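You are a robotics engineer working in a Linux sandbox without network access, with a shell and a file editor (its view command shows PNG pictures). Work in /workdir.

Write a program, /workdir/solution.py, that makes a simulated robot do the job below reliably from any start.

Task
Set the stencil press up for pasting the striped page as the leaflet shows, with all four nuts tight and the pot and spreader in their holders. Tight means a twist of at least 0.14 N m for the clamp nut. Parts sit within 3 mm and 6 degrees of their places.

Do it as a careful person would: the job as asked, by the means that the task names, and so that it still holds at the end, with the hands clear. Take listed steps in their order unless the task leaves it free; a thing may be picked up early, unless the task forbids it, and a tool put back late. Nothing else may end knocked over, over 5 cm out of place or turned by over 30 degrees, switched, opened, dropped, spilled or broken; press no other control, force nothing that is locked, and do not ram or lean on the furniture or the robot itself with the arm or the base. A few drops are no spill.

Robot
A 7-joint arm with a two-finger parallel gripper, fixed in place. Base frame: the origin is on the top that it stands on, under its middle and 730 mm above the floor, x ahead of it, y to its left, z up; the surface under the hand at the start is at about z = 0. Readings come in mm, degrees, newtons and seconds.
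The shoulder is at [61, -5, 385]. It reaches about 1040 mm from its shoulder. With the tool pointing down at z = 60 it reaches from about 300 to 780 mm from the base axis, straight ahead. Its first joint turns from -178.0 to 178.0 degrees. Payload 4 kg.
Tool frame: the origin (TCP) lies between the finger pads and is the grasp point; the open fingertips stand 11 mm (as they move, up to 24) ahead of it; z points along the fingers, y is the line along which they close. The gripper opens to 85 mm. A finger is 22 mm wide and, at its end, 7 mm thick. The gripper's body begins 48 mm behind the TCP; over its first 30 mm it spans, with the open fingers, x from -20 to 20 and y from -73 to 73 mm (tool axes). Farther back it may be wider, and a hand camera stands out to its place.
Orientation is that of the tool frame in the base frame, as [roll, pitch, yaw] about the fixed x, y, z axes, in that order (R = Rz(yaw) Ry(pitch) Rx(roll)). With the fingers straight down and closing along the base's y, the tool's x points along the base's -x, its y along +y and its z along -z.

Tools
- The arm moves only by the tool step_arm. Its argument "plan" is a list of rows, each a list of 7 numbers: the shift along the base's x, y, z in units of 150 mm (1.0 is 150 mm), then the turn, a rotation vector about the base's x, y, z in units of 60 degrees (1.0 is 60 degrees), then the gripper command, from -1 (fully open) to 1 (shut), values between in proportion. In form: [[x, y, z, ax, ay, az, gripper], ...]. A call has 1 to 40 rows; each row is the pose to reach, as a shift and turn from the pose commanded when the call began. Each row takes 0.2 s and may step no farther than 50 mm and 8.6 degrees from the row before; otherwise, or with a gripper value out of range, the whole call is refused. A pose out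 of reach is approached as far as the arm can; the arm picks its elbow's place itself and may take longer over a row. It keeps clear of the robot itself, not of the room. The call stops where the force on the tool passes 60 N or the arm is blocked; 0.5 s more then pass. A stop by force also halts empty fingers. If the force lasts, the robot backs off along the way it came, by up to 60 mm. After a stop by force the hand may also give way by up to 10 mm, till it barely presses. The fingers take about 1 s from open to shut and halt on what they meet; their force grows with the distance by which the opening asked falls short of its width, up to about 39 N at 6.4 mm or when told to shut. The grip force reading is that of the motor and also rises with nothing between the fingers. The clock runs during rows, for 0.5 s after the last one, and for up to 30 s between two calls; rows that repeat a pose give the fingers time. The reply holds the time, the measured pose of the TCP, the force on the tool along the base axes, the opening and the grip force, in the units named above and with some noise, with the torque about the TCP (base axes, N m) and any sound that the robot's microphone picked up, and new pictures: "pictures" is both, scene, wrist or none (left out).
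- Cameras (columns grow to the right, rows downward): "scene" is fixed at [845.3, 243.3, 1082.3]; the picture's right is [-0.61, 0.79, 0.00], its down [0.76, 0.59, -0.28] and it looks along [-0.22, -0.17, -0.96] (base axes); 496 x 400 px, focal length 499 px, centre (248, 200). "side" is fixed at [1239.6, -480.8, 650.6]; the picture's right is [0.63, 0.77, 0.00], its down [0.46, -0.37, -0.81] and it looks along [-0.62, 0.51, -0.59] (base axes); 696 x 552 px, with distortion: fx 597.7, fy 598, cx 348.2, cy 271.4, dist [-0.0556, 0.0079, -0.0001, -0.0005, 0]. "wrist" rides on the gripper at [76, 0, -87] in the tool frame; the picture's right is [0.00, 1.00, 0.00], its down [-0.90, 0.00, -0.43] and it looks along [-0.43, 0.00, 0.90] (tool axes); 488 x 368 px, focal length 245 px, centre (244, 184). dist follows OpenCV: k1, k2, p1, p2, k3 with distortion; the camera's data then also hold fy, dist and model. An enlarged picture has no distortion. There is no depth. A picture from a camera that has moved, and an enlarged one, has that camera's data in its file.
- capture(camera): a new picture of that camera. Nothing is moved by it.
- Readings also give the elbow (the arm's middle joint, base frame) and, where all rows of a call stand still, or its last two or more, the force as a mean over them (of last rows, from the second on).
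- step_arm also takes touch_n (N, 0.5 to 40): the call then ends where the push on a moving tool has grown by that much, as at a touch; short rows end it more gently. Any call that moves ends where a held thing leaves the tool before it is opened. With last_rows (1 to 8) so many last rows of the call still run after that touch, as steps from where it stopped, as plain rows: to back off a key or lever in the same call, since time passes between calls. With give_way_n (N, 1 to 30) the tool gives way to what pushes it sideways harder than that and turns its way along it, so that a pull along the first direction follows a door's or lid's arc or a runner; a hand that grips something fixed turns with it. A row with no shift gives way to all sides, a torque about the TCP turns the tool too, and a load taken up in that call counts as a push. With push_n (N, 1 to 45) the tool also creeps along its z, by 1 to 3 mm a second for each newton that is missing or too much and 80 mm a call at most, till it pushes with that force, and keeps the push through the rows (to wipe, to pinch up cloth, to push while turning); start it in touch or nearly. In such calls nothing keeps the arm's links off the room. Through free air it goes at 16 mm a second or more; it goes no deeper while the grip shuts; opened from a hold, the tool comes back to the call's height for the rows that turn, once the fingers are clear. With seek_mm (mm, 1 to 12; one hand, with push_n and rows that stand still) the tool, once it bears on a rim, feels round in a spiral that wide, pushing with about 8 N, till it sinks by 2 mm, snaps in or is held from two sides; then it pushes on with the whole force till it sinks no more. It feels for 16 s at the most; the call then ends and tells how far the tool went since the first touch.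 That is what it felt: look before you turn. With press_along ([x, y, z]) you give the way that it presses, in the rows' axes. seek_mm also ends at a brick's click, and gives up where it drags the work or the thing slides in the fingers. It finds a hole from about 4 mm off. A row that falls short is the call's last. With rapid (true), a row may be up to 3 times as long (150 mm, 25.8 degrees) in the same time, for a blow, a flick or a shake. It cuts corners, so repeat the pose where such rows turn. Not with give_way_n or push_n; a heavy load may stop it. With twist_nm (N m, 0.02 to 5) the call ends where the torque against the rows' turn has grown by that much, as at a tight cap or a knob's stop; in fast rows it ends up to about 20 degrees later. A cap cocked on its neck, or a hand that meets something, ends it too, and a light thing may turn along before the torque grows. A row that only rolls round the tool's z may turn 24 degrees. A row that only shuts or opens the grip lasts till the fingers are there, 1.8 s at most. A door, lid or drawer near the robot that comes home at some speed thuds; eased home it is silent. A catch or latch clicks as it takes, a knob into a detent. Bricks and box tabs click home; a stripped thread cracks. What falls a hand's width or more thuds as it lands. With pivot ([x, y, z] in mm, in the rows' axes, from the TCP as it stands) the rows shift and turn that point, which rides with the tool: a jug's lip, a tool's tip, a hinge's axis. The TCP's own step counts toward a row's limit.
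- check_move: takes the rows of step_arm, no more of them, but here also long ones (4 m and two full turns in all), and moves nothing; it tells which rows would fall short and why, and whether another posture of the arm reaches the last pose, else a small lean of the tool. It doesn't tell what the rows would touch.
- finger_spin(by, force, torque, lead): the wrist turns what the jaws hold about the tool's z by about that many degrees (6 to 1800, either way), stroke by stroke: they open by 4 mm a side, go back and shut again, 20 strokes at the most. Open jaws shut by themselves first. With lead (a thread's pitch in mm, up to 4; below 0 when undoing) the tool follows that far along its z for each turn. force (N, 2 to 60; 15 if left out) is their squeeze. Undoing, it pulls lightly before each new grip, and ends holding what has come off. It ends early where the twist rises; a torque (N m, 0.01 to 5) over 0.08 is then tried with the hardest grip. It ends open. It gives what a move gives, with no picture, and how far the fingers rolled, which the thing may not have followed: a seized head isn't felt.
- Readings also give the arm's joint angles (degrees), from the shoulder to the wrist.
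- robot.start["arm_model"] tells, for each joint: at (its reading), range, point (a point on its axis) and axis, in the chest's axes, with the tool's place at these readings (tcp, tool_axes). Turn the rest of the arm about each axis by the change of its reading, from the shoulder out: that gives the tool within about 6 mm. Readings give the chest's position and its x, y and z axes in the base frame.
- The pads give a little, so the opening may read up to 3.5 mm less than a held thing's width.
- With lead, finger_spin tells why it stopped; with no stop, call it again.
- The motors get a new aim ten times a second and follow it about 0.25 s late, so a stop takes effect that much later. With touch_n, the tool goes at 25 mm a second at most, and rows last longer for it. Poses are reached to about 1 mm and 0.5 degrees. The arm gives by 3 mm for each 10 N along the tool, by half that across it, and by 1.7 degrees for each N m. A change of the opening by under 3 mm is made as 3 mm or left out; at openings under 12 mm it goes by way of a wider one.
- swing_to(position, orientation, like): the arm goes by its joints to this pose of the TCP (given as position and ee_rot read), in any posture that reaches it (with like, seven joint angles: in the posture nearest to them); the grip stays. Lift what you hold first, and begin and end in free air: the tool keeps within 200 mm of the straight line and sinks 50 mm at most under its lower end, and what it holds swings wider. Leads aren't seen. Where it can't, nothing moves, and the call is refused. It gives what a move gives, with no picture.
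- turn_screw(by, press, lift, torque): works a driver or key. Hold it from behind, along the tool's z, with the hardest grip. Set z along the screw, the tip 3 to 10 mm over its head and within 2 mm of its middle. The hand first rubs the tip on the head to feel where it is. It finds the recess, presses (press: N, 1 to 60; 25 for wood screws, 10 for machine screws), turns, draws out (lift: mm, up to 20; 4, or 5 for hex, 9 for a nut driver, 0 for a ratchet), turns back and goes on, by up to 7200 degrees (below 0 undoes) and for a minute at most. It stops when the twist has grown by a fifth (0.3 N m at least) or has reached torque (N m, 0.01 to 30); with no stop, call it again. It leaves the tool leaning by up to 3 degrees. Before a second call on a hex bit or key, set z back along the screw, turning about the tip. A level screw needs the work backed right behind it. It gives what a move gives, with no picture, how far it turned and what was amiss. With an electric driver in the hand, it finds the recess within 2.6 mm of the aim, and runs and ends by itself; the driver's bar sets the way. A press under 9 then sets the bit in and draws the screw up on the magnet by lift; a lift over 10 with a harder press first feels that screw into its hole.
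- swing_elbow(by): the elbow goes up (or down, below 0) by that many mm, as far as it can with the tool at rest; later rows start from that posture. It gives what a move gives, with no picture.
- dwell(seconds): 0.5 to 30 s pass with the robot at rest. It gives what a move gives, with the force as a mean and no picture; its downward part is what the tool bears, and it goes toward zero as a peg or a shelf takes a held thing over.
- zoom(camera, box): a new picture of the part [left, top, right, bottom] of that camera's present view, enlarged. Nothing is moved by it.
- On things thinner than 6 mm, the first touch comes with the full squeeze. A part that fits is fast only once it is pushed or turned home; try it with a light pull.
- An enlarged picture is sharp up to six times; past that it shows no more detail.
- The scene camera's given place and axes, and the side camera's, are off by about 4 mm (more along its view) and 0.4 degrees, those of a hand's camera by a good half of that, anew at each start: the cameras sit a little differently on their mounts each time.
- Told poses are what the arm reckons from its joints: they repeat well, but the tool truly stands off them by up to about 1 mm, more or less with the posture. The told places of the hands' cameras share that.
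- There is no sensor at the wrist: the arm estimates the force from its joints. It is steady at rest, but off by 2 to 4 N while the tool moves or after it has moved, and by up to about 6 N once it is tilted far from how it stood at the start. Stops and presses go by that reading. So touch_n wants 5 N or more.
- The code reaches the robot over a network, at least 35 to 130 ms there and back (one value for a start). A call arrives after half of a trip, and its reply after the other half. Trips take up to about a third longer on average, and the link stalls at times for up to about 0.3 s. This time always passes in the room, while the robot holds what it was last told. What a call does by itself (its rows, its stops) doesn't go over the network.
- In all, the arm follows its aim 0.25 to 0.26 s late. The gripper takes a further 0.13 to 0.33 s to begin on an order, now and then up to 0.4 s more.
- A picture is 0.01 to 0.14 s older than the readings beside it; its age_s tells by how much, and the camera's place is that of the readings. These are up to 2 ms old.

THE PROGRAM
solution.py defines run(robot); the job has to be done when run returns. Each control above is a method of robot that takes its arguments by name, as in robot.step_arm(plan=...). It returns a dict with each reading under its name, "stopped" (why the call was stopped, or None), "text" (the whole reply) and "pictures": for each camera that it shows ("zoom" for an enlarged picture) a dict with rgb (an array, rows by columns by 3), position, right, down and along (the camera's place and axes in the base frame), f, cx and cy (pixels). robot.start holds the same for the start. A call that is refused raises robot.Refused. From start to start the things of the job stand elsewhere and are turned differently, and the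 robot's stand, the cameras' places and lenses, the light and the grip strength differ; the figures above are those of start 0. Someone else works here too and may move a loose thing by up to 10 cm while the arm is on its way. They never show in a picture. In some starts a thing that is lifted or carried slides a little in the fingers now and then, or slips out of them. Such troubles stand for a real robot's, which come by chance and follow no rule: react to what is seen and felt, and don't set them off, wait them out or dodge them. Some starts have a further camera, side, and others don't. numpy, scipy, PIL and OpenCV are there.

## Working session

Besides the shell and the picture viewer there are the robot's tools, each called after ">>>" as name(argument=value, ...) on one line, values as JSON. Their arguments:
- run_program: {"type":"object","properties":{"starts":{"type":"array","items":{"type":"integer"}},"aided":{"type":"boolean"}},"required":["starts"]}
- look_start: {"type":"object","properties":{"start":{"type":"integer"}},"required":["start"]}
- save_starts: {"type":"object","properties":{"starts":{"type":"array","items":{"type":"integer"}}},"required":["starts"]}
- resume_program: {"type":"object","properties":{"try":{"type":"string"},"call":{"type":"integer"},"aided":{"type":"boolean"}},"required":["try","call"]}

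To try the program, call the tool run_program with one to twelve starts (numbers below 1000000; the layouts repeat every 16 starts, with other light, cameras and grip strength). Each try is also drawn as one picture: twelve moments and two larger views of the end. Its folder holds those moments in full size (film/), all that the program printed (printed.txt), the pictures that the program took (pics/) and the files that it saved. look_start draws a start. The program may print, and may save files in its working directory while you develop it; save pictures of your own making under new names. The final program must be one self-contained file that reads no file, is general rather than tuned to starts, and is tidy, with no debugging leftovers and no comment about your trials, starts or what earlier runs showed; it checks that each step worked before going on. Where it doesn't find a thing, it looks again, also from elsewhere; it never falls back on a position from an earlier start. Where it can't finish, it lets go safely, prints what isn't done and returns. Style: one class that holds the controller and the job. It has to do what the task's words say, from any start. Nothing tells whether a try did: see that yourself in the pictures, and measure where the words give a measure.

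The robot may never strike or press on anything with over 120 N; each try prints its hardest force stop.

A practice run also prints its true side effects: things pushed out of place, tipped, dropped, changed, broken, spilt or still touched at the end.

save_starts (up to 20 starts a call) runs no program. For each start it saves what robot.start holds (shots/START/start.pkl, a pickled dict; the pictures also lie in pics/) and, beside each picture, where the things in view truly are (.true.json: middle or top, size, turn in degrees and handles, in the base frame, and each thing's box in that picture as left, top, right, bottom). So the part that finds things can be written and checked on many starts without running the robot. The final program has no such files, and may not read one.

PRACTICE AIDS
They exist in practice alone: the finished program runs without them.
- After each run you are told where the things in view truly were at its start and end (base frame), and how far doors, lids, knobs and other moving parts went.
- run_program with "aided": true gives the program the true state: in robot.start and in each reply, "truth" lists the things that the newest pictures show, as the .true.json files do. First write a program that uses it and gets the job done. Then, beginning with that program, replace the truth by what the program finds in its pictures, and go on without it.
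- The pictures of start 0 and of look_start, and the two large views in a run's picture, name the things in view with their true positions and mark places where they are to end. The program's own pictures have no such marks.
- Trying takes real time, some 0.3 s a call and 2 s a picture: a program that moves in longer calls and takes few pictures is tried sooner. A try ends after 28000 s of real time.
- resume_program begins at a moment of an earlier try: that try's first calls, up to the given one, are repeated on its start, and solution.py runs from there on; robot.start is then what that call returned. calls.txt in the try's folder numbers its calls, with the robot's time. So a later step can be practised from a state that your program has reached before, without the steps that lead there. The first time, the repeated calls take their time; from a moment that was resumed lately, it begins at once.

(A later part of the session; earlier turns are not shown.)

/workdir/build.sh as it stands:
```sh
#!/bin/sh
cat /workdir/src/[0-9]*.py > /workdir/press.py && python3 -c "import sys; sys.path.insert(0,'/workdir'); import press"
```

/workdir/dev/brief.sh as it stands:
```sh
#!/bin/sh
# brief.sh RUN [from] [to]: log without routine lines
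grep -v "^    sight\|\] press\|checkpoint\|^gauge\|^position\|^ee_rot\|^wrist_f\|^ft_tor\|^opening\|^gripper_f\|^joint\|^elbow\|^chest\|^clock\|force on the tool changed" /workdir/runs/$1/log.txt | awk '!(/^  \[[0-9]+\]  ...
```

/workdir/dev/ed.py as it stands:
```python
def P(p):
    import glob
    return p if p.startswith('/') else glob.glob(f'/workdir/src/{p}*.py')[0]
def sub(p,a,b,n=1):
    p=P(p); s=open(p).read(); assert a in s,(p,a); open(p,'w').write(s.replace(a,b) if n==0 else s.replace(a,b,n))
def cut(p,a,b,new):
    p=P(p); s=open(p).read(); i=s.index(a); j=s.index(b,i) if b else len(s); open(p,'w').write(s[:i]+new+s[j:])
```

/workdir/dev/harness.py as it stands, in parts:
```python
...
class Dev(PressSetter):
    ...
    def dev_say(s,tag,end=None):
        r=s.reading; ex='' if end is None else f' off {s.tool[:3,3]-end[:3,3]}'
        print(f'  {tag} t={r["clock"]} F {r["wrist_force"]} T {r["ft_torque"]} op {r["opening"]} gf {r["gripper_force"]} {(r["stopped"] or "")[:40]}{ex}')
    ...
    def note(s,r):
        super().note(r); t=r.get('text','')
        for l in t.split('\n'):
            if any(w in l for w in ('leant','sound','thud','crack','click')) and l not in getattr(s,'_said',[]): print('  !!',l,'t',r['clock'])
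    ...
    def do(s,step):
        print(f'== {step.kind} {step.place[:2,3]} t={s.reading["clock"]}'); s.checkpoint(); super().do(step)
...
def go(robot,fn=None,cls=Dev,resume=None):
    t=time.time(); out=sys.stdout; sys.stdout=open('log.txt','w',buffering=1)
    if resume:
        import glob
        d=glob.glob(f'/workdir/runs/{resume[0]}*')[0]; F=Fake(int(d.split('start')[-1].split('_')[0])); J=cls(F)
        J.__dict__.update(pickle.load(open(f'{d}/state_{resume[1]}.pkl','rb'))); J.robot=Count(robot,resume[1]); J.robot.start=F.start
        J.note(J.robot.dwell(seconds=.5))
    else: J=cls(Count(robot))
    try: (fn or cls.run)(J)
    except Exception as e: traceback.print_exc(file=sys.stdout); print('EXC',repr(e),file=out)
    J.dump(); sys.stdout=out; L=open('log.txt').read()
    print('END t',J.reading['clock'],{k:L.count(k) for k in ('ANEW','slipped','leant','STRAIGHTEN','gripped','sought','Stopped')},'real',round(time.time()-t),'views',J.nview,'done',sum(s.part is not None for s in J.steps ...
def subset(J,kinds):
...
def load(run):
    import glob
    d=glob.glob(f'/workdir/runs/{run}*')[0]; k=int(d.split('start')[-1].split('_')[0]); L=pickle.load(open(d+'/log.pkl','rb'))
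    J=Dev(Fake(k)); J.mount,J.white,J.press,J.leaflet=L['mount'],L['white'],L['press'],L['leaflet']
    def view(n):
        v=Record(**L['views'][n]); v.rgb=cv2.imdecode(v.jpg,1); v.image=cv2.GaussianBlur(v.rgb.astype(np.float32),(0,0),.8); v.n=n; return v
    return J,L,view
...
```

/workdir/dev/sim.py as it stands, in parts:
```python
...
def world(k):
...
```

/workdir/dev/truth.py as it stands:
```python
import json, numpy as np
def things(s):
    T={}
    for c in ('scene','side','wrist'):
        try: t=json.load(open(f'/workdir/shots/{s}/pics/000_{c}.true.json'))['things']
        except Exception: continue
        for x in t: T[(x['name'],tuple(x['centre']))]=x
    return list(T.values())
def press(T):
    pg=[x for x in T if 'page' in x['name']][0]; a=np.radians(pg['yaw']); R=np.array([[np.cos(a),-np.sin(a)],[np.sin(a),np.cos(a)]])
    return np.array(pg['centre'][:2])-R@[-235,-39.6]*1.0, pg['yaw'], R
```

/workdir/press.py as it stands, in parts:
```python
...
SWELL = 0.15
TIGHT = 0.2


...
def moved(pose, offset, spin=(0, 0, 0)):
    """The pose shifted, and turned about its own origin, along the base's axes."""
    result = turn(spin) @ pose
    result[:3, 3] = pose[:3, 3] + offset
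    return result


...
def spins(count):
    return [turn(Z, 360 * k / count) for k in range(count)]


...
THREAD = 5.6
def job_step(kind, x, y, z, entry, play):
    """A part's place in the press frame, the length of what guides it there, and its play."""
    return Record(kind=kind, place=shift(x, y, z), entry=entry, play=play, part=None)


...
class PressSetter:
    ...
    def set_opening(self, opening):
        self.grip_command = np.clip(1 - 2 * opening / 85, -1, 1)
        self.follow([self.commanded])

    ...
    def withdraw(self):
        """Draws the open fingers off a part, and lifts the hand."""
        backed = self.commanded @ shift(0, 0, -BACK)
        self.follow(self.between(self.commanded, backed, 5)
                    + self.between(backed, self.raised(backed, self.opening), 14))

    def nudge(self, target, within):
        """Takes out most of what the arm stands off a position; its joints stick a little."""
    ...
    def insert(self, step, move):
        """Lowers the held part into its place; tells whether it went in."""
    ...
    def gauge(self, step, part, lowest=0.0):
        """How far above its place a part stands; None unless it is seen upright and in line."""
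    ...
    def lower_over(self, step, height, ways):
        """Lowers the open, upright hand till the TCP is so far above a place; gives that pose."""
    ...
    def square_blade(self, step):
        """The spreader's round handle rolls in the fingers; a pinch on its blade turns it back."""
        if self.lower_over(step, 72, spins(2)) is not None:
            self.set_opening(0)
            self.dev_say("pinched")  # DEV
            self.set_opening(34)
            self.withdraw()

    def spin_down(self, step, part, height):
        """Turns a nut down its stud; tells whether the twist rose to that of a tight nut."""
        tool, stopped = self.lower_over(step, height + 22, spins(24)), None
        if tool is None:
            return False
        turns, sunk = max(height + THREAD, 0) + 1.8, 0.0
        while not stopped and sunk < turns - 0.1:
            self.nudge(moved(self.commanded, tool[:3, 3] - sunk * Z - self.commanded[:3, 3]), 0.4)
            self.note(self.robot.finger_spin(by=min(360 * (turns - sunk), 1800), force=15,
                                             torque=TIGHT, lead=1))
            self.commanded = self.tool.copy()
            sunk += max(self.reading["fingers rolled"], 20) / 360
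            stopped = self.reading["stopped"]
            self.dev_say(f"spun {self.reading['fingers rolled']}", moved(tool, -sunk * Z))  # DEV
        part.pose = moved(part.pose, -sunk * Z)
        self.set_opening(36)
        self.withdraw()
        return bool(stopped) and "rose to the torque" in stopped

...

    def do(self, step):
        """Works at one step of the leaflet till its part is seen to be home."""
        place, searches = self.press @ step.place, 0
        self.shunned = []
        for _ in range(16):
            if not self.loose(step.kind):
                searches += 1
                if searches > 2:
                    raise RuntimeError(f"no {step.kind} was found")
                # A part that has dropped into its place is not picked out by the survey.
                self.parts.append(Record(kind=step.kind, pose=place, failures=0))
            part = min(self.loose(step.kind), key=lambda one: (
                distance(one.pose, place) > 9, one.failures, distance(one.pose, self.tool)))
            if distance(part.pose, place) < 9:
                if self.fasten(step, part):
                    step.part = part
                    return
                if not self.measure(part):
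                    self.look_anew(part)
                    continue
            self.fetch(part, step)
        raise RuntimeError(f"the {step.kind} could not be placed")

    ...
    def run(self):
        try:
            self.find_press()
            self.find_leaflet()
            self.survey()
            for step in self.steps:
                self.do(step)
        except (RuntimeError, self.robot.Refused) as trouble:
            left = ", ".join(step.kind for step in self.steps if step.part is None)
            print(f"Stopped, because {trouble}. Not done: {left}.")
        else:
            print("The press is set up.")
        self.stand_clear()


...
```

```bash
cd /workdir && python3 - <<'E'
import sys; sys.path.insert(0,'dev')
from ed import *
sub('10','TIGHT = 0.2\n','TWISTS = (0.2, 0.17, 0.15)\n')
cut('60','    def spin_down(self','    def do(self','''    def twist(self, angle, torque):
        """Turns the nut between the fingers; tells whether the twist rose to the torque."""
        self.note(self.robot.finger_spin(by=angle, force=15, torque=torque, lead=1))
        self.commanded = self.tool.copy()
        self.dev_say(f"spun {self.reading['fingers rolled']} {torque}")  # DEV
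        return "rose to the torque" in (self.reading["stopped"] or "")

    def spin_down(self, step, part, height):
        """Turns a nut down its stud; tells whether it then withstands a second hard twist. A weak
        grip slides round the nut before the first of the twists is reached."""
        tool, sunk = self.lower_over(step, height + 22, spins(24)), 0.0
        if tool is None:
            return False
        turns = max(height + THREAD, 0) + 1.3
        while sunk < turns - 0.1:
            self.nudge(moved(self.commanded, tool[:3, 3] - sunk * Z - self.commanded[:3, 3]), 0.4)
            self.twist(min(360 * (turns - sunk), 1800), TWISTS[0])
            sunk += max(self.reading["fingers rolled"], 20) / 360
            if self.reading["stopped"]:
                break
        tight = any(self.twist(45, torque) for torque in TWISTS)
        part.pose = moved(part.pose, -min(sunk, max(height + THREAD, 0)) * Z)
        self.set_opening(36)
        self.withdraw()
        return tight

    def fasten(self, step, part):
        """Whether a part that seems to be at its place is truly home; a nut is tightened first."""
        if part.kind == "spreader":
            self.square_blade(step)
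        height = self.gauge(step, part, -THREAD * (part.kind == "nut"))
        if height is None or part.kind != "nut":
            return height is not None
        for _ in range(4):
            tight = self.spin_down(step, part, height)
            self.gauge(step, part, -THREAD)
            height = part.pose[2, 3] - (self.press @ step.place)[2, 3]
            if tight and height < 1.3 - THREAD:
                return True
        # A nut that is on its thread cannot be lifted off for a new attempt.
        step.loose = height < -1.3
        return step.loose

''')
sub('17','entry=entry, play=play, part=None)','entry=entry, play=play, part=None,\n                  loose=False)')
sub('60','''        except (RuntimeError, self.robot.Refused) as trouble:
            left = ", ".join(step.kind for step in self.steps if step.part is None)
            print(f"Stopped, because {trouble}. Not done: {left}.")
        else:
            print("The press is set up.")
''','''        except (RuntimeError, self.robot.Refused) as trouble:
            print(f"Stopped, because {trouble}.")
        left = [f"tightening a {step.kind}" if step.loose else f"placing the {step.kind}"
                for step in self.steps if step.part is None or step.loose]
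        print(f"Not done: {', '.join(left)}." if left else "The press is set up.")
''')
sub('/workdir/dev/harness.py',"glob.glob(f'/workdir/runs/{run}*')[0]","sorted(glob.glob(f'/workdir/runs/{run}*'),key=len)[0]")
sub('/workdir/dev/harness.py',"glob.glob(f'/workdir/runs/{resume[0]}*')[0]","sorted(glob.glob(f'/workdir/runs/{resume[0]}*'),key=len)[0]")
sub('/workdir/dev/harness.py',"'sought','Stopped')","'sought','Stopped','Not done')")
E
./build.sh; cat > solution.py <<'E'
import sys; sys.path.insert(0,'/workdir/dev')
from harness import *
def run(robot): go(robot)
E
```

```text
(no output)
```

>>> run_program(starts=[17,18,19,21,25,26,27,28])

```text
start 17: the program ran to its end; ended at 1318 s after 436 calls; force stops 0; side effects: none; picture: runs/020_start17/film.png
truly, at the start (base frame, mm): mounted striped page middle [735.0, -135.0, 15.0], turned 135.0 degrees; framed leaf stencil middle [272.0, 117.0, 16.0], turned 135.0 degrees; red register pin middle [516.0, -237.0, 11.0], turned -150.0 degrees; clamp bar middle [640.0, -230.0, 14.0], turned -135.0 degrees; red register pin middle [344.0, -133.0, 7.0], turned 141.0 degrees; clamp bar middle [601.0, -268.0, 14.0], turned -135.0 degrees; sealed paste pot middle [457.0, 302.0, 28.0], turned -105.0 degrees; pink paste spreader middle [358.0, 178.0, 21.0], turned -135.0 degrees; clamp nut middle [831.0, -292.0, 6.0], turned 178.0 degrees; clamp nut middle [612.0, -342.0, 6.0], turned 16.0 degrees; clamp nut middle [890.0, -135.0, 8.0], turned -21.0 degrees; clamp nut middle [850.0, -239.0, 14.0], turned 34.0 degrees; press leaflet middle [277.0, -225.0, 133.0], turned 133.0 degrees
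truly, at the end (base frame, mm): mounted striped page middle [565.0, -22.0, 26.0], turned 135.0 degrees; framed leaf stencil middle [578.0, -9.0, 29.0], turned 135.0 degrees; red register pin middle [540.0, -106.0, 23.0], turned -147.0 degrees; clamp bar middle [631.0, -61.0, 31.0], turned -45.0 degrees; red register pin middle [481.0, -47.0, 23.0], turned -116.0 degrees; clamp bar middle [524.0, 45.0, 31.0], turned -46.0 degrees; sealed paste pot middle [444.0, 44.0, 33.0], turned -122.0 degrees; pink paste spreader middle [511.0, 112.0, 63.0], turned 135.0 degrees; clamp nut middle [661.0, -32.0, 43.0], turned 165.0 degrees; clamp nut middle [602.0, -92.0, 43.0], turned -7.0 degrees; clamp nut middle [494.0, 16.0, 43.0], turned 13.0 degrees; clamp nut middle [554.0, 75.0, 43.0], turned 41.0 degrees; stencil press middle [540.0, 4.0, 28.0], turned 135.0 degrees; pink project board middle [527.0, -10.0, 10.0], turned 135.0 degrees; press leaflet middle [277.0, -225.0, 133.0], turned 133.0 degrees
END t 1317.5 {'ANEW': 0, 'slipped': 0, 'leant': 0, 'STRAIGHTEN': 0, 'gripped': 13, 'sought': 1, 'Stopped': 0, 'Not done': 0} real 1868 views 144 done 12

start 18: the program ran to its end; ended at 1314 s after 434 calls; force stops 0; side effects: none; picture: runs/020_start18/film.png
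truly, at the start (base frame, mm): mounted striped page middle [395.0, -204.0, 15.0], turned 45.0 degrees; framed leaf stencil middle [647.0, 258.0, 16.0], turned 45.0 degrees; red register pin middle [515.0, 203.0, 19.0], turned -110.0 degrees; clamp bar middle [191.0, -246.0, 10.0], turned 45.0 degrees; red register pin middle [442.0, 79.0, 19.0], turned 137.0 degrees; clamp bar middle [262.0, -71.0, 14.0], turned 135.0 degrees; sealed paste pot middle [745.0, 76.0, 30.0], turned -21.0 degrees; pink paste spreader middle [708.0, 172.0, 21.0], turned 135.0 degrees; clamp nut middle [303.0, -99.0, 14.0], turned -113.0 degrees; clamp nut middle [306.0, -325.0, 14.0], turned 86.0 degrees; clamp nut middle [317.0, 16.0, 14.0], turned 151.0 degrees; clamp nut middle [198.0, -168.0, 14.0], turned -22.0 degrees; stencil press middle [534.0, -11.0, 28.0], turned 45.0 degrees; pink project board middle [520.0, 4.0, 10.0], turned 45.0 degrees; shut purple tin middle [85.0, -269.0, 11.0], turned 57.0 degrees
truly, at the end (base frame, mm): mounted striped page middle [508.0, -34.0, 26.0], turned 45.0 degrees; framed leaf stencil middle [522.0, -47.0, 29.0], turned 45.0 degrees; red register pin middle [483.0, 50.0, 23.0], turned -97.0 degrees; clamp bar middle [575.0, 7.0, 31.0], turned 45.0 degrees; red register pin middle [424.0, -9.0, 23.0], turned 149.0 degrees; clamp bar middle [467.0, -101.0, 31.0], turned 46.0 degrees; sealed paste pot middle [574.0, 87.0, 33.0], turned -21.0 degrees; pink paste spreader middle [641.0, 19.0, 63.0], turned 45.0 degrees; clamp nut middle [605.0, -24.0, 43.0], turned -111.0 degrees; clamp nut middle [545.0, 36.0, 43.0], turned 66.0 degrees; clamp nut middle [438.0, -72.0, 43.0], turned 146.0 degrees; clamp nut middle [497.0, -131.0, 43.0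], turned -22.0 degrees; stencil press middle [533.0, -10.0, 28.0], turned 45.0 degrees; pink project board middle [520.0, 4.0, 10.0], turned 45.0 degrees; press leaflet middle [288.0, 229.0, 133.0], turned 40.0 degrees
END t 1313.8 {'ANEW': 1, 'slipped': 0, 'leant': 0, 'STRAIGHTEN': 4, 'gripped': 13, 'sought': 2, 'Stopped': 0, 'Not done': 0} real 1917 views 127 done 12

start 19: the program ran to its end; ended at 1159 s after 910 calls; force stops 0; side effects: none; picture: runs/020_start19/film.png
truly, at the start (base frame, mm): mounted striped page middle [524.0, 135.0, 15.0], turned 90.0 degrees; framed leaf stencil middle [375.0, 640.0, 16.0], turned 90.0 degrees; red register pin middle [483.0, 529.0, 19.0], turned 174.0 degrees; clamp bar middle [620.0, 4.0, 14.0], turned 155.0 degrees; red register pin middle [319.0, 124.0, 19.0], turned 1.0 degrees; clamp bar middle [296.0, 77.0, 13.0], turned 93.0 degrees; sealed paste pot middle [569.0, 699.0, 30.0], turned 148.0 degrees; pink paste spreader middle [479.0, 622.0, 21.0], turned 180.0 degrees; clamp nut middle [367.0, -12.0, 14.0], turned 167.0 degrees; clamp nut middle [516.0, 49.0, 14.0], turned 158.0 degrees; clamp nut middle [321.0, 182.0, 14.0], turned 118.0 degrees; clamp nut middle [427.0, 36.0, 14.0], turned 173.0 degrees; stencil press middle [485.0, 370.0, 28.0], turned 90.0 degrees; pink project board middle [465.0, 370.0, 10.0], turned 90.0 degrees
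truly, at the end (base frame, mm): mounted striped page middle [487.0, 317.0, 33.0], turned 95.0 degrees; framed leaf stencil middle [506.0, 319.0, 37.0], turned 94.0 degrees; red register pin middle [413.0, 269.0, 30.0], turned -164.0 degrees; clamp bar middle [512.0, 241.0, 38.0], turned 95.0 degrees; red register pin middle [408.0, 340.0, 36.0], turned 1.0 degrees; clamp bar middle [501.0, 394.0, 38.0], turned 94.0 degrees; sealed paste pot middle [566.0, 692.0, 30.0], turned 146.0 degrees; pink paste spreader middle [474.0, 617.0, 21.0], turned 178.0 degrees; clamp nut middle [461.0, 258.0, 40.0], turned -20.0 degrees; clamp nut middle [496.0, 44.0, 14.0], turned 156.0 degrees; clamp nut middle [470.0, 239.0, 56.0], turned -98.0 degrees; clamp nut middle [408.0, 37.0, 14.0], turned -173.0 degrees; stencil press middle [486.0, 352.0, 35.0], turned 94.0 degrees; pink project board middle [453.0, 366.0, 10.0], turned 88.0 degrees; press leaflet middle [157.0, 412.0, 133.0], turned 83.0 degrees
END t 1159.0 {'ANEW': 13, 'slipped': 2, 'leant': 0, 'STRAIGHTEN': 3, 'gripped': 12, 'sought': 0, 'Stopped': 1, 'Not done': 1} real 912 views 385 done 6

start 21: the program ran to its end; ended at 1424 s after 521 calls; force stops 0; side effects: none; picture: runs/020_start21/film.png
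truly, at the start (base frame, mm): mounted striped page middle [325.0, -275.0, 15.0], turned 45.0 degrees; framed leaf stencil middle [576.0, 187.0, 16.0], turned 45.0 degrees; red register pin middle [208.0, -92.0, 19.0], turned -153.0 degrees; clamp bar middle [81.0, -247.0, 14.0], turned 21.0 degrees; red register pin middle [644.0, 23.0, 19.0], turned 87.0 degrees; clamp bar middle [192.0, -175.0, 14.0], turned -169.0 degrees; sealed paste pot middle [766.0, 1.0, 27.0], turned 144.0 degrees; pink paste spreader middle [637.0, 101.0, 21.0], turned 135.0 degrees; clamp nut middle [398.0, -365.0, 6.0], turned -133.0 degrees; clamp nut middle [255.0, -373.0, 14.0], turned 82.0 degrees; clamp nut middle [205.0, -382.0, 14.0], turned 37.0 degrees; clamp nut middle [273.0, -469.0, 8.0], turned 143.0 degrees; stencil press middle [463.0, -81.0, 28.0], turned 45.0 degrees; pink project board middle [449.0, -67.0, 10.0], turned 45.0 degrees
truly, at the end (base frame, mm): mounted striped page middle [438.0, -106.0, 26.0], turned 45.0 degrees; framed leaf stencil middle [451.0, -120.0, 29.0], turned 45.0 degrees; red register pin middle [353.0, -81.0, 23.0], turned -121.0 degrees; clamp bar middle [504.0, -66.0, 31.0], turned 46.0 degrees; red register pin middle [413.0, -21.0, 23.0], turned 105.0 degrees; clamp bar middle [398.0, -173.0, 31.0], turned -134.0 degrees; sealed paste pot middle [502.0, 16.0, 33.0], turned 175.0 degrees; pink paste spreader middle [571.0, -51.0, 63.0], turned -135.0 degrees; clamp nut middle [368.0, -143.0, 43.0], turned -144.0 degrees; clamp nut middle [535.0, -95.0, 43.0], turned 116.0 degrees; clamp nut middle [427.0, -203.0, 43.0], turned 37.0 degrees; clamp nut middle [475.0, -36.0, 43.0], turned 172.0 degrees; stencil press middle [463.0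, -82.0, 28.0], turned 45.0 degrees; pink project board middle [449.0, -67.0, 10.0], turned 45.0 degrees; press leaflet middle [294.0, 209.0, 133.0], turned 50.0 degrees
END t 1424.1 {'ANEW': 1, 'slipped': 0, 'leant': 0, 'STRAIGHTEN': 4, 'gripped': 16, 'sought': 1, 'Stopped': 0, 'Not done': 0} real 1883 views 176 done 12

start 25: the program ran to its end; ended at 1293 s after 445 calls; force stops 0; side effects: none; picture: runs/020_start25/film.png
truly, at the start (base frame, mm): mounted striped page middle [395.0, -204.0, 15.0], turned 45.0 degrees; framed leaf stencil middle [647.0, 258.0, 16.0], turned 45.0 degrees; red register pin middle [323.0, 32.0, 19.0], turned 120.0 degrees; clamp bar middle [176.0, -206.0, 14.0], turned -54.0 degrees; red register pin middle [699.0, 80.0, 19.0], turned 123.0 degrees; clamp bar middle [211.0, -63.0, 11.0], turned -34.0 degrees; sealed paste pot middle [753.0, 33.0, 30.0], turned 125.0 degrees; pink paste spreader middle [708.0, 172.0, 21.0], turned 135.0 degrees; clamp nut middle [339.0, -281.0, 14.0], turned -176.0 degrees; clamp nut middle [285.0, -231.0, 14.0], turned -137.0 degrees; clamp nut middle [238.0, -293.0, 8.0], turned -112.0 degrees; clamp nut middle [297.0, -322.0, 14.0], turned -154.0 degrees; press leaflet middle [360.0, 279.0, 133.0], turned 38.0 degrees; pink project board middle [520.0, 4.0, 10.0], turned 45.0 degrees; stencil press middle [534.0, -11.0, 28.0], turned 45.0 degrees
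truly, at the end (base frame, mm): mounted striped page middle [508.0, -34.0, 26.0], turned 45.0 degrees; framed leaf stencil middle [522.0, -47.0, 29.0], turned 45.0 degrees; red register pin middle [425.0, -10.0, 23.0], turned 135.0 degrees; clamp bar middle [469.0, -101.0, 31.0], turned 45.0 degrees; red register pin middle [484.0, 50.0, 23.0], turned 135.0 degrees; clamp bar middle [576.0, 6.0, 31.0], turned -135.0 degrees; sealed paste pot middle [575.0, 87.0, 33.0], turned 95.0 degrees; pink paste spreader middle [642.0, 20.0, 63.0], turned 45.0 degrees; clamp nut middle [439.0, -72.0, 43.0], turned 177.0 degrees; clamp nut middle [606.0, -24.0, 43.0], turned -147.0 degrees; clamp nut middle [498.0, -131.0, 43.0], turned -171.0 degrees; clamp nut middle [546.0, 36.0, 43.0], turned -157.0 degrees; stencil press middle [534.0, -10.0, 28.0], turned 45.0 degrees; pink project board middle [520.0, 4.0, 10.0], turned 45.0 degrees; press leaflet middle [360.0, 279.0, 133.0], turned 38.0 degrees
END t 1293.2 {'ANEW': 0, 'slipped': 0, 'leant': 0, 'STRAIGHTEN': 1, 'gripped': 14, 'sought': 1, 'Stopped': 0, 'Not done': 0} real 2034 views 138 done 12

start 26: the program ran to its end; ended at 1288 s after 407 calls; force stops 0; side effects: none; picture: runs/020_start26/film.png
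truly, at the start (base frame, mm): mounted striped page middle [524.0, 135.0, 15.0], turned 90.0 degrees; framed leaf stencil middle [375.0, 640.0, 16.0], turned 90.0 degrees; red register pin middle [300.0, 248.0, 11.0], turned -141.0 degrees; clamp bar middle [353.0, -22.0, 14.0], turned -93.0 degrees; red register pin middle [354.0, 525.0, 19.0], turned -176.0 degrees; clamp bar middle [299.0, 97.0, 13.0], turned -96.0 degrees; sealed paste pot middle [574.0, 709.0, 30.0], turned 58.0 degrees; pink paste spreader middle [479.0, 622.0, 21.0], turned 180.0 degrees; clamp nut middle [486.0, -39.0, 9.0], turned 150.0 degrees; clamp nut middle [561.0, -44.0, 6.0], turned -145.0 degrees; clamp nut middle [425.0, 29.0, 14.0], turned 10.0 degrees; clamp nut middle [615.0, 33.0, 14.0], turned -33.0 degrees; stencil press middle [485.0, 370.0, 28.0], turned 90.0 degrees; pink project board middle [465.0, 370.0, 10.0], turned 90.0 degrees
truly, at the end (base frame, mm): mounted striped page middle [484.0, 335.0, 26.0], turned 90.0 degrees; framed leaf stencil middle [504.0, 334.0, 29.0], turned 90.0 degrees; red register pin middle [407.0, 293.0, 23.0], turned -145.0 degrees; clamp bar middle [503.0, 411.0, 31.0], turned -90.0 degrees; red register pin middle [407.0, 377.0, 23.0], turned 178.0 degrees; clamp bar middle [503.0, 259.0, 31.0], turned -90.0 degrees; sealed paste pot middle [446.0, 468.0, 33.0], turned 71.0 degrees; pink paste spreader middle [540.0, 467.0, 63.0], turned 90.0 degrees; clamp nut middle [461.0, 411.0, 43.0], turned 129.0 degrees; clamp nut middle [545.0, 259.0, 43.0], turned -104.0 degrees; clamp nut middle [461.0, 259.0, 43.0], turned 14.0 degrees; clamp nut middle [545.0, 411.0, 43.0], turned -24.0 degrees; stencil press middle [485.0, 370.0,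 28.0], turned 90.0 degrees; pink project board middle [465.0, 370.0, 10.0], turned 90.0 degrees; press leaflet middle [142.0, 420.0, 133.0], turned 82.0 degrees
END t 1288.3 {'ANEW': 1, 'slipped': 0, 'leant': 0, 'STRAIGHTEN': 1, 'gripped': 13, 'sought': 0, 'Stopped': 0, 'Not done': 0} real 2145 views 128 done 12

start 27: the program ran to its end; ended at 1268 s after 425 calls; force stops 0; side effects: none; picture: runs/020_start27/film.png
truly, at the start (base frame, mm): mounted striped page middle [424.0, 135.0, 15.0], turned 90.0 degrees; framed leaf stencil middle [275.0, 640.0, 16.0], turned 90.0 degrees; red register pin middle [253.0, 441.0, 19.0], turned 137.0 degrees; clamp bar middle [290.0, 135.0, 14.0], turned 180.0 degrees; red register pin middle [359.0, 529.0, 19.0], turned -133.0 degrees; clamp bar middle [228.0, 57.0, 14.0], turned 163.0 degrees; sealed paste pot middle [515.0, 661.0, 30.0], turned -165.0 degrees; pink paste spreader middle [379.0, 622.0, 21.0], turned 180.0 degrees; clamp nut middle [288.0, -44.0, 10.0], turned -1.0 degrees; clamp nut middle [436.0, -7.0, 14.0], turned -120.0 degrees; clamp nut middle [212.0, 211.0, 14.0], turned 114.0 degrees; clamp nut middle [540.0, 96.0, 6.0], turned 2.0 degrees; press leaflet middle [45.0, 449.0, 133.0], turned 81.0 degrees; stencil press middle [385.0, 370.0, 28.0], turned 90.0 degrees; pink project board middle [365.0, 370.0, 10.0], turned 90.0 degrees
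truly, at the end (base frame, mm): mounted striped page middle [384.0, 335.0, 26.0], turned 90.0 degrees; framed leaf stencil middle [403.0, 335.0, 29.0], turned 90.0 degrees; red register pin middle [307.0, 292.0, 23.0], turned 160.0 degrees; clamp bar middle [403.0, 259.0, 31.0], turned 90.0 degrees; red register pin middle [307.0, 376.0, 23.0], turned -148.0 degrees; clamp bar middle [403.0, 410.0, 31.0], turned 91.0 degrees; sealed paste pot middle [345.0, 467.0, 33.0], turned -110.0 degrees; pink paste spreader middle [440.0, 467.0, 63.0], turned 90.0 degrees; clamp nut middle [445.0, 258.0, 43.0], turned 144.0 degrees; clamp nut middle [361.0, 410.0, 43.0], turned -149.0 degrees; clamp nut middle [361.0, 258.0, 43.0], turned 89.0 degrees; clamp nut middle [445.0, 410.0, 43.0], turned 13.0 degrees; stencil press middle [385.0, 369.0, 28.0], turned 90.0 degrees; pink project board middle [365.0, 370.0, 10.0], turned 90.0 degrees; press leaflet middle [45.0, 449.0, 133.0], turned 81.0 degrees
END t 1268.3 {'ANEW': 0, 'slipped': 0, 'leant': 0, 'STRAIGHTEN': 0, 'gripped': 13, 'sought': 0, 'Stopped': 0, 'Not done': 0} real 1904 views 148 done 12

start 28: the program ran to its end; ended at 1380 s after 535 calls; force stops 0; side effects: none; picture: runs/020_start28/film.png
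truly, at the start (base frame, mm): mounted striped page middle [395.0, -204.0, 15.0], turned 45.0 degrees; framed leaf stencil middle [647.0, 258.0, 16.0], turned 45.0 degrees; red register pin middle [578.0, 166.0, 19.0], turned 91.0 degrees; clamp bar middle [301.0, -110.0, 14.0], turned 135.0 degrees; red register pin middle [356.0, 74.0, 11.0], turned -131.0 degrees; clamp bar middle [225.0, -64.0, 14.0], turned 66.0 degrees; sealed paste pot middle [780.0, 18.0, 27.0], turned -61.0 degrees; pink paste spreader middle [708.0, 172.0, 21.0], turned 135.0 degrees; clamp nut middle [357.0, -367.0, 14.0], turned -3.0 degrees; clamp nut middle [220.0, -176.0, 14.0], turned 12.0 degrees; clamp nut middle [201.0, -265.0, 6.0], turned -4.0 degrees; clamp nut middle [159.0, -116.0, 6.0], turned 23.0 degrees; stencil press middle [534.0, -11.0, 28.0], turned 45.0 degrees; pink project board middle [520.0, 4.0, 10.0], turned 45.0 degrees
truly, at the end (base frame, mm): mounted striped page middle [509.0, -35.0, 26.0], turned 45.0 degrees; framed leaf stencil middle [522.0, -49.0, 29.0], turned 45.0 degrees; red register pin middle [484.0, 49.0, 23.0], turned 78.0 degrees; clamp bar middle [468.0, -103.0, 31.0], turned 45.0 degrees; red register pin middle [424.0, -10.0, 23.0], turned -109.0 degrees; clamp bar middle [576.0, 5.0, 31.0], turned 45.0 degrees; sealed paste pot middle [574.0, 86.0, 33.0], turned 25.0 degrees; pink paste spreader middle [642.0, 19.0, 63.0], turned 45.0 degrees; clamp nut middle [546.0, 35.0, 43.0], turned -3.0 degrees; clamp nut middle [439.0, -73.0, 43.0], turned 15.0 degrees; clamp nut middle [498.0, -132.0, 43.0], turned 36.0 degrees; clamp nut middle [605.0, -24.0, 43.0], turned 10.0 degrees; stencil press middle [534.0, -11.0, 28.0], turned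 45.0 degrees; pink project board middle [520.0, 4.0, 10.0], turned 45.0 degrees; press leaflet middle [364.0, 258.0, 133.0], turned 45.0 degrees
END t 1379.8 {'ANEW': 2, 'slipped': 1, 'leant': 0, 'STRAIGHTEN': 0, 'gripped': 14, 'sought': 0, 'Stopped': 0, 'Not done': 0} real 2045 views 221 done 12
```

```bash
cd /workdir; dev/brief.sh 020_start19 | grep -v "^ elbow" | sed -n '/== nut/,$p' | cut -c1-200 | head -90
```

```text
== nut [-111. 24.] t=197.8
MOVE nut t=197.8 cost 0.6 stage False from tilt 10 post [ 34. 51. 120. -1. 19. -6.] to tilt 10 post [ 31. 55. 89. -3. 46. -17.] grip [ 0.26 -0. 22.48]
 [62] nut 0.95 [-187.71 164.5 13.8 ] z[0. 0. 1.] yaw -2.5
MOVE nut t=201.4 cost 0.5 stage False from tilt 10 post [ 34. 51. 120. -1. 19. -6.] to tilt 10 post [32. 55. 88. -0. 47. -3.] grip [ 0.26 -0. 22.48]
 [63] nut 0.95 [-187.95 164.7 13.8 ] z[0. 0. 1.] yaw -1.9
 gripped t=209.2 op 22.0 gf 25.8 
 STOP stopped in row 4: the held thing left the tool; the commanded pose is now the measured one [-0.5, -1.2, 0.4] [-125.67 57.98 117.38] z[-0.05 0.1 -0.99] yaw -61.0
The nut slipped out of the fingers.
 ANEW t 214.1
 [65] nut 0.79 [-175.49 86.44 14.41] z[ 0.03 -0.02 -1. ] yaw 179.2
MOVE nut t=218.3 cost 20.1 stage True [-300. -80. 18.8] z[ 0. 1. -0.] yaw -177.6 from tilt 60 post [ 4. 81. 67. -44. 75. 133.] to tilt 30 post [ 6. 79. 43. -4. 88. -8.] grip [-6.7 -0. 23.25]
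 [66] nut 0.89 [-174.39 87.81 13.8 ] z[-0. -0. -1.] yaw 176.4
MOVE nut t=238.4 cost 20.2 stage True [-300. -80. 18.8] z[-0.71 0.71 0. ] yaw -177.6 from tilt 60 post [ 4. 80. 69. -45. 73. 130.] to tilt 30 post [17. 75. 53. 19. 77. 36.] grip [-6.7 -0. 23
 [67] nut 0.88 [-174.31 87.83 13.8 ] z[-0. -0. -1.] yaw 175.8
 gripped t=258.0 op 20.4 gf 25.9 
 [69] nut 0.84 [-299.97 -80.38 74.86] z[-0.71 0.7 -0.02] yaw 113.7 inhand d [-0. 0.18 -0.2 ] [-0.23 0.65 -0.31]
 put down t=272.1 op 20.4 gf 25.6 
 [70] nut 0.92 [-299.77 -81.05 18.59] z[-0.7 0.72 0. ] yaw -135.3
MOVE nut t=275.5 cost 5.8 stage False from tilt 50 post [-19. 67. 120. -46. -27. 65.] to tilt 40 post [ 23. 77. 48. -23. 90. -33.] grip [-3.04 -0. 22.15]
 [71] nut 0.87 [-299.75 -81.61 18.67] z[-0.71 0.71 0. ] yaw -134.9
MOVE nut t=284.9 cost 6.1 stage False from tilt 50 post [-20. 67. 118. -47. -23. 65.] to tilt 40 post [ 23. 77. 48. -23. 90. -33.] grip [-3.04 -0. 23.15]
 [72] nut 0.87 [-299.68 -81.66 18.75] z[-0.7 0.71 0. ] yaw -135.1
 gripped t=294.4 op 20.4 gf 26.3 
 [74] nut 0.82 [-110.89 23.69 73.99] z[-0.02 0.01 1. ] yaw -90.5 inhand d [0.23 0.07 0.37] [ 0.71 0.56 -0.6 ]
 [76] nut 0.82 [-111.06 26.03 56.87] z[-0.01 0.01 1. ] yaw -90.3 inhand d [ 0.04 -0.01 0.1 ] [ 0.18 0.14 -0.15]
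 lined up t=311.1 op 20.4 gf 25.9 off [-0.5 -0.32 6.09]
 lowered t=313.1 op 20.4 gf 25.7 off [ 0. -0.52 0.49]
 [78] nut 0.91 [-111.1 25.71 48.72] z[0. 0.01 1. ] yaw -90.9
 STRAIGHTEN [63.9, 60.9, 50.2, 104.1, 115.7, -48.0, -159.7]
 spun 0.0 0.2 t=339.4 op 0.0 gf 20.8 the grip shut on nothing
 spun 0.0 0.2 t=341.5 op 0.0 gf 20.9 the jaws are shut, and hold nothing
 spun 0.0 0.17 t=343.6 op 0.0 gf 21.0 the jaws are shut, and hold nothing
 spun 0.0 0.15 t=345.9 op 0.0 gf 20.8 the jaws are shut, and hold nothing
 ANEW t 436.0
 [117] nut 0.92 [-114.28 39.25 42.53] z[0. 0. 1.] yaw -1.9
MOVE nut t=442.0 cost 0.1 stage False from tilt 0 post [ 33. 50. 104. -0. 26. -20.] to tilt 0 post [ 33. 50. 101. -0. 29. -18.] grip [ 0. -0. 21.5]
 [118] nut 0.87 [-114.96 42.6 42.75] z[0.01 0.01 1. ] yaw -2.5
MOVE nut t=447.6 cost 0.1 stage False from tilt 1 post [ 34. 50. 105. 1. 25. -7.] to tilt 0 post [ 33. 50. 101. -0. 29. -18.] grip [ 0. -0. 20.5]
 [119] nut 0.89 [-115.83 42.51 42.66] z[0. 0.02 1. ] yaw 1.2
 gripped t=456.3 op 21.6 gf 25.8 
 STRAIGHTEN [29.3, 48.0, -4.8, 100.7, 7.1, 32.5, -23.4]
 !! heard: thud t 460.9
 STOP stopped in row 5: the held thing left the tool; the commanded pose is now the measured one [-0.2, 0.5, 0.5] [-90.25 -8.53 230.27] z[ 0.14 -0.22 -0.97] yaw -75.5
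The nut slipped out of the fingers.
 ANEW t 466.0
 [126] nut 0.92 [-337.05 78.08 13.85] z[0. 0. 1.] yaw 2.5
MOVE nut t=479.3 cost 0.5 stage False from tilt 0 post [ 6. 50. 121. 0. 9. 9.] to tilt 0 post [ 33. 50. 100. -0. 30. -18.] grip [-4. -0. 21.5]
 ANEW t 482.6
 [129] nut 0.73 [-121.41 14.83 45.48] z[0.02 0.01 1. ] yaw 5.7
 [130] nut 0.93 [-382.87 139.5 13.86] z[0. 0. 1.] yaw 5.9
MOVE nut t=489.3 cost 1.7 stage False from tilt 10 post [ 1. 50. 121. 3. 18. 18.] to tilt 10 post [ 41. 50. 103. 10. 26. 97.] grip [-7.74 -0. 24.48]
 ANEW t 493.7
 [133] nut 0.94 [-325.85 -10.59 13.85] z[0. 0. 1.] yaw 0.4
 [134] nut 0.92 [-336.48 78.57 13.85] z[0. 0. 1.] yaw 0.0
MOVE nut t=498.6 cost 1.3 stage False from tilt 0 post [ 7. 50. 125. -0. 6. 68.] to tilt 0 post [ 34. 50. 101. -0. 29. 101.] grip [-8. -0. 21.5]
 [135] nut 0.83 [-336.87 78.82 13.85] z[0. 0. 1.] yaw -0.0
MOVE nut t=501.8 cost 1.2 stage False from tilt 10 post [ 12. 50. 122. 9. 12. 63.] to tilt 10 post [ 27. 51. 98. -10. 33. -75.] grip [ 8.26 -0. 21.48]
 [136] nut 0.94 [-337.12 78.95 13.85] z[0. 0. 1.] yaw 0.2
 gripped t=509.9 op 21.6 gf 25.3 
 [138] nut 0.91 [-111.4 23.21 69.57] z[ 0. -0. 1.] yaw -134.8 inhand d [0.28 0.06 0.25] [ 0.08 -0.07 -0. ]
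 [140] nut 0.59 [-110.73 24.92 59.78] z[0.44 0.43 0.79] yaw -134.9 inhand d [-0.37 -0.05 -3.15] [-0.47 37.79 0.28]
 STRAIGHTEN [12.0, 42.4, -0.2, 121.7, 24.5, 22.6, 39.5]
 [142] nut 0.87 [-337.19 78.75 71.91] z[-0.53 0.15 0.84] yaw -15.0 inhand d [-0.12 0.06 2.23] [ 0.22 -4.42 -0.22]
 put down t=544.8 op 20.4 gf 25.6 
 ANEW t 549.2
 [145] nut 0.92 [-382.71 139.88 13.86] z[0. 0. 1.] yaw 0.0
MOVE nut t=555.3 cost 2.1 stage False from tilt 10 post [-10. 50. 127. -6. 11. -35.] to tilt 10 post [ 41. 50. 103. 10. 26. 97.] grip [-7.74 -0. 24.48]
 [146] nut 0.95 [-382.4 140.11 13.86] z[0. 0. 1.] yaw -0.0
MOVE nut t=561.0 cost 2.0 stage False from tilt 10 post [-10. 50. 127. -6. 11. -35.] to tilt 10 post [ 41. 50. 103. 10. 26. 97.] grip [-7.74 -0. 24.48]
 [147] nut 0.93 [-382.41 140.46 13.86] z[0. 0. 1.] yaw 0.9
 gripped t=569.8 op 20.4 gf 25.2 
 [149] nut 0.89 [-112.56 23.04 70.45] z[-0.01 0. 1. ] yaw 45.0 inhand d [-0.68 -0.06 -0.12] [-0.34 0.43 0.05]
 [151] nut 0.84 [-111.15 24.31 57.17] z[-0. 0. 1.] yaw 44.9 inhand d [-0.17 0.07 0.23] [-0.28 -0.14 0.05]
 lined up t=581.0 op 20.4 gf 25.9 off [-0.11 0.36 6.28]
 lowered t=583.0 op 20.4 gf 25.6 off [-0.51 -0.14 -1.72]
 ANEW t 596.9
 [162] nut 0.81 [-111.72 23.84 54.77] z[ 0.52 -0. 0.86] yaw -7.7
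 [163] nut 0.54 [-133.15 13.95 28.95] z[ 0.04 -0.14 0.99] yaw -0.1
 [168] nut 0.89 [-332.72 76.19 13.85] z[0. 0. 1.] yaw -2.8
 ANEW t 631.0
 [179] nut 0.83 [-111.8 23.78 54.83] z[ 0.52 -0. 0.85] yaw 7.5
 [181] nut 0.65 [-110.91 23.89 49.19] z[ 0. -0. 1.] yaw 6.3
 ANEW t 733.1
 [220] nut 0.82 [-111.7 23.71 54.82] z[ 0.52 -0.01 0.86] yaw 7.7
 [222] nut 0.65 [-110.87 23.76 49.28] z[ 0.01 -0.01 1. ] yaw 6.5
 ANEW t 836.5
 [261] nut 0.76 [-112.07 23.63 54.62] z[ 0.52 -0. 0.86] yaw 7.7
 [263] nut 0.63 [-111.06 23.8 49.15] z[-0. -0.01 1. ] yaw 6.6
 ANEW t 939.5
 [302] nut 0.76 [-111.91 23.72 54.8 ] z[0.51 0. 0.86] yaw 7.5
```

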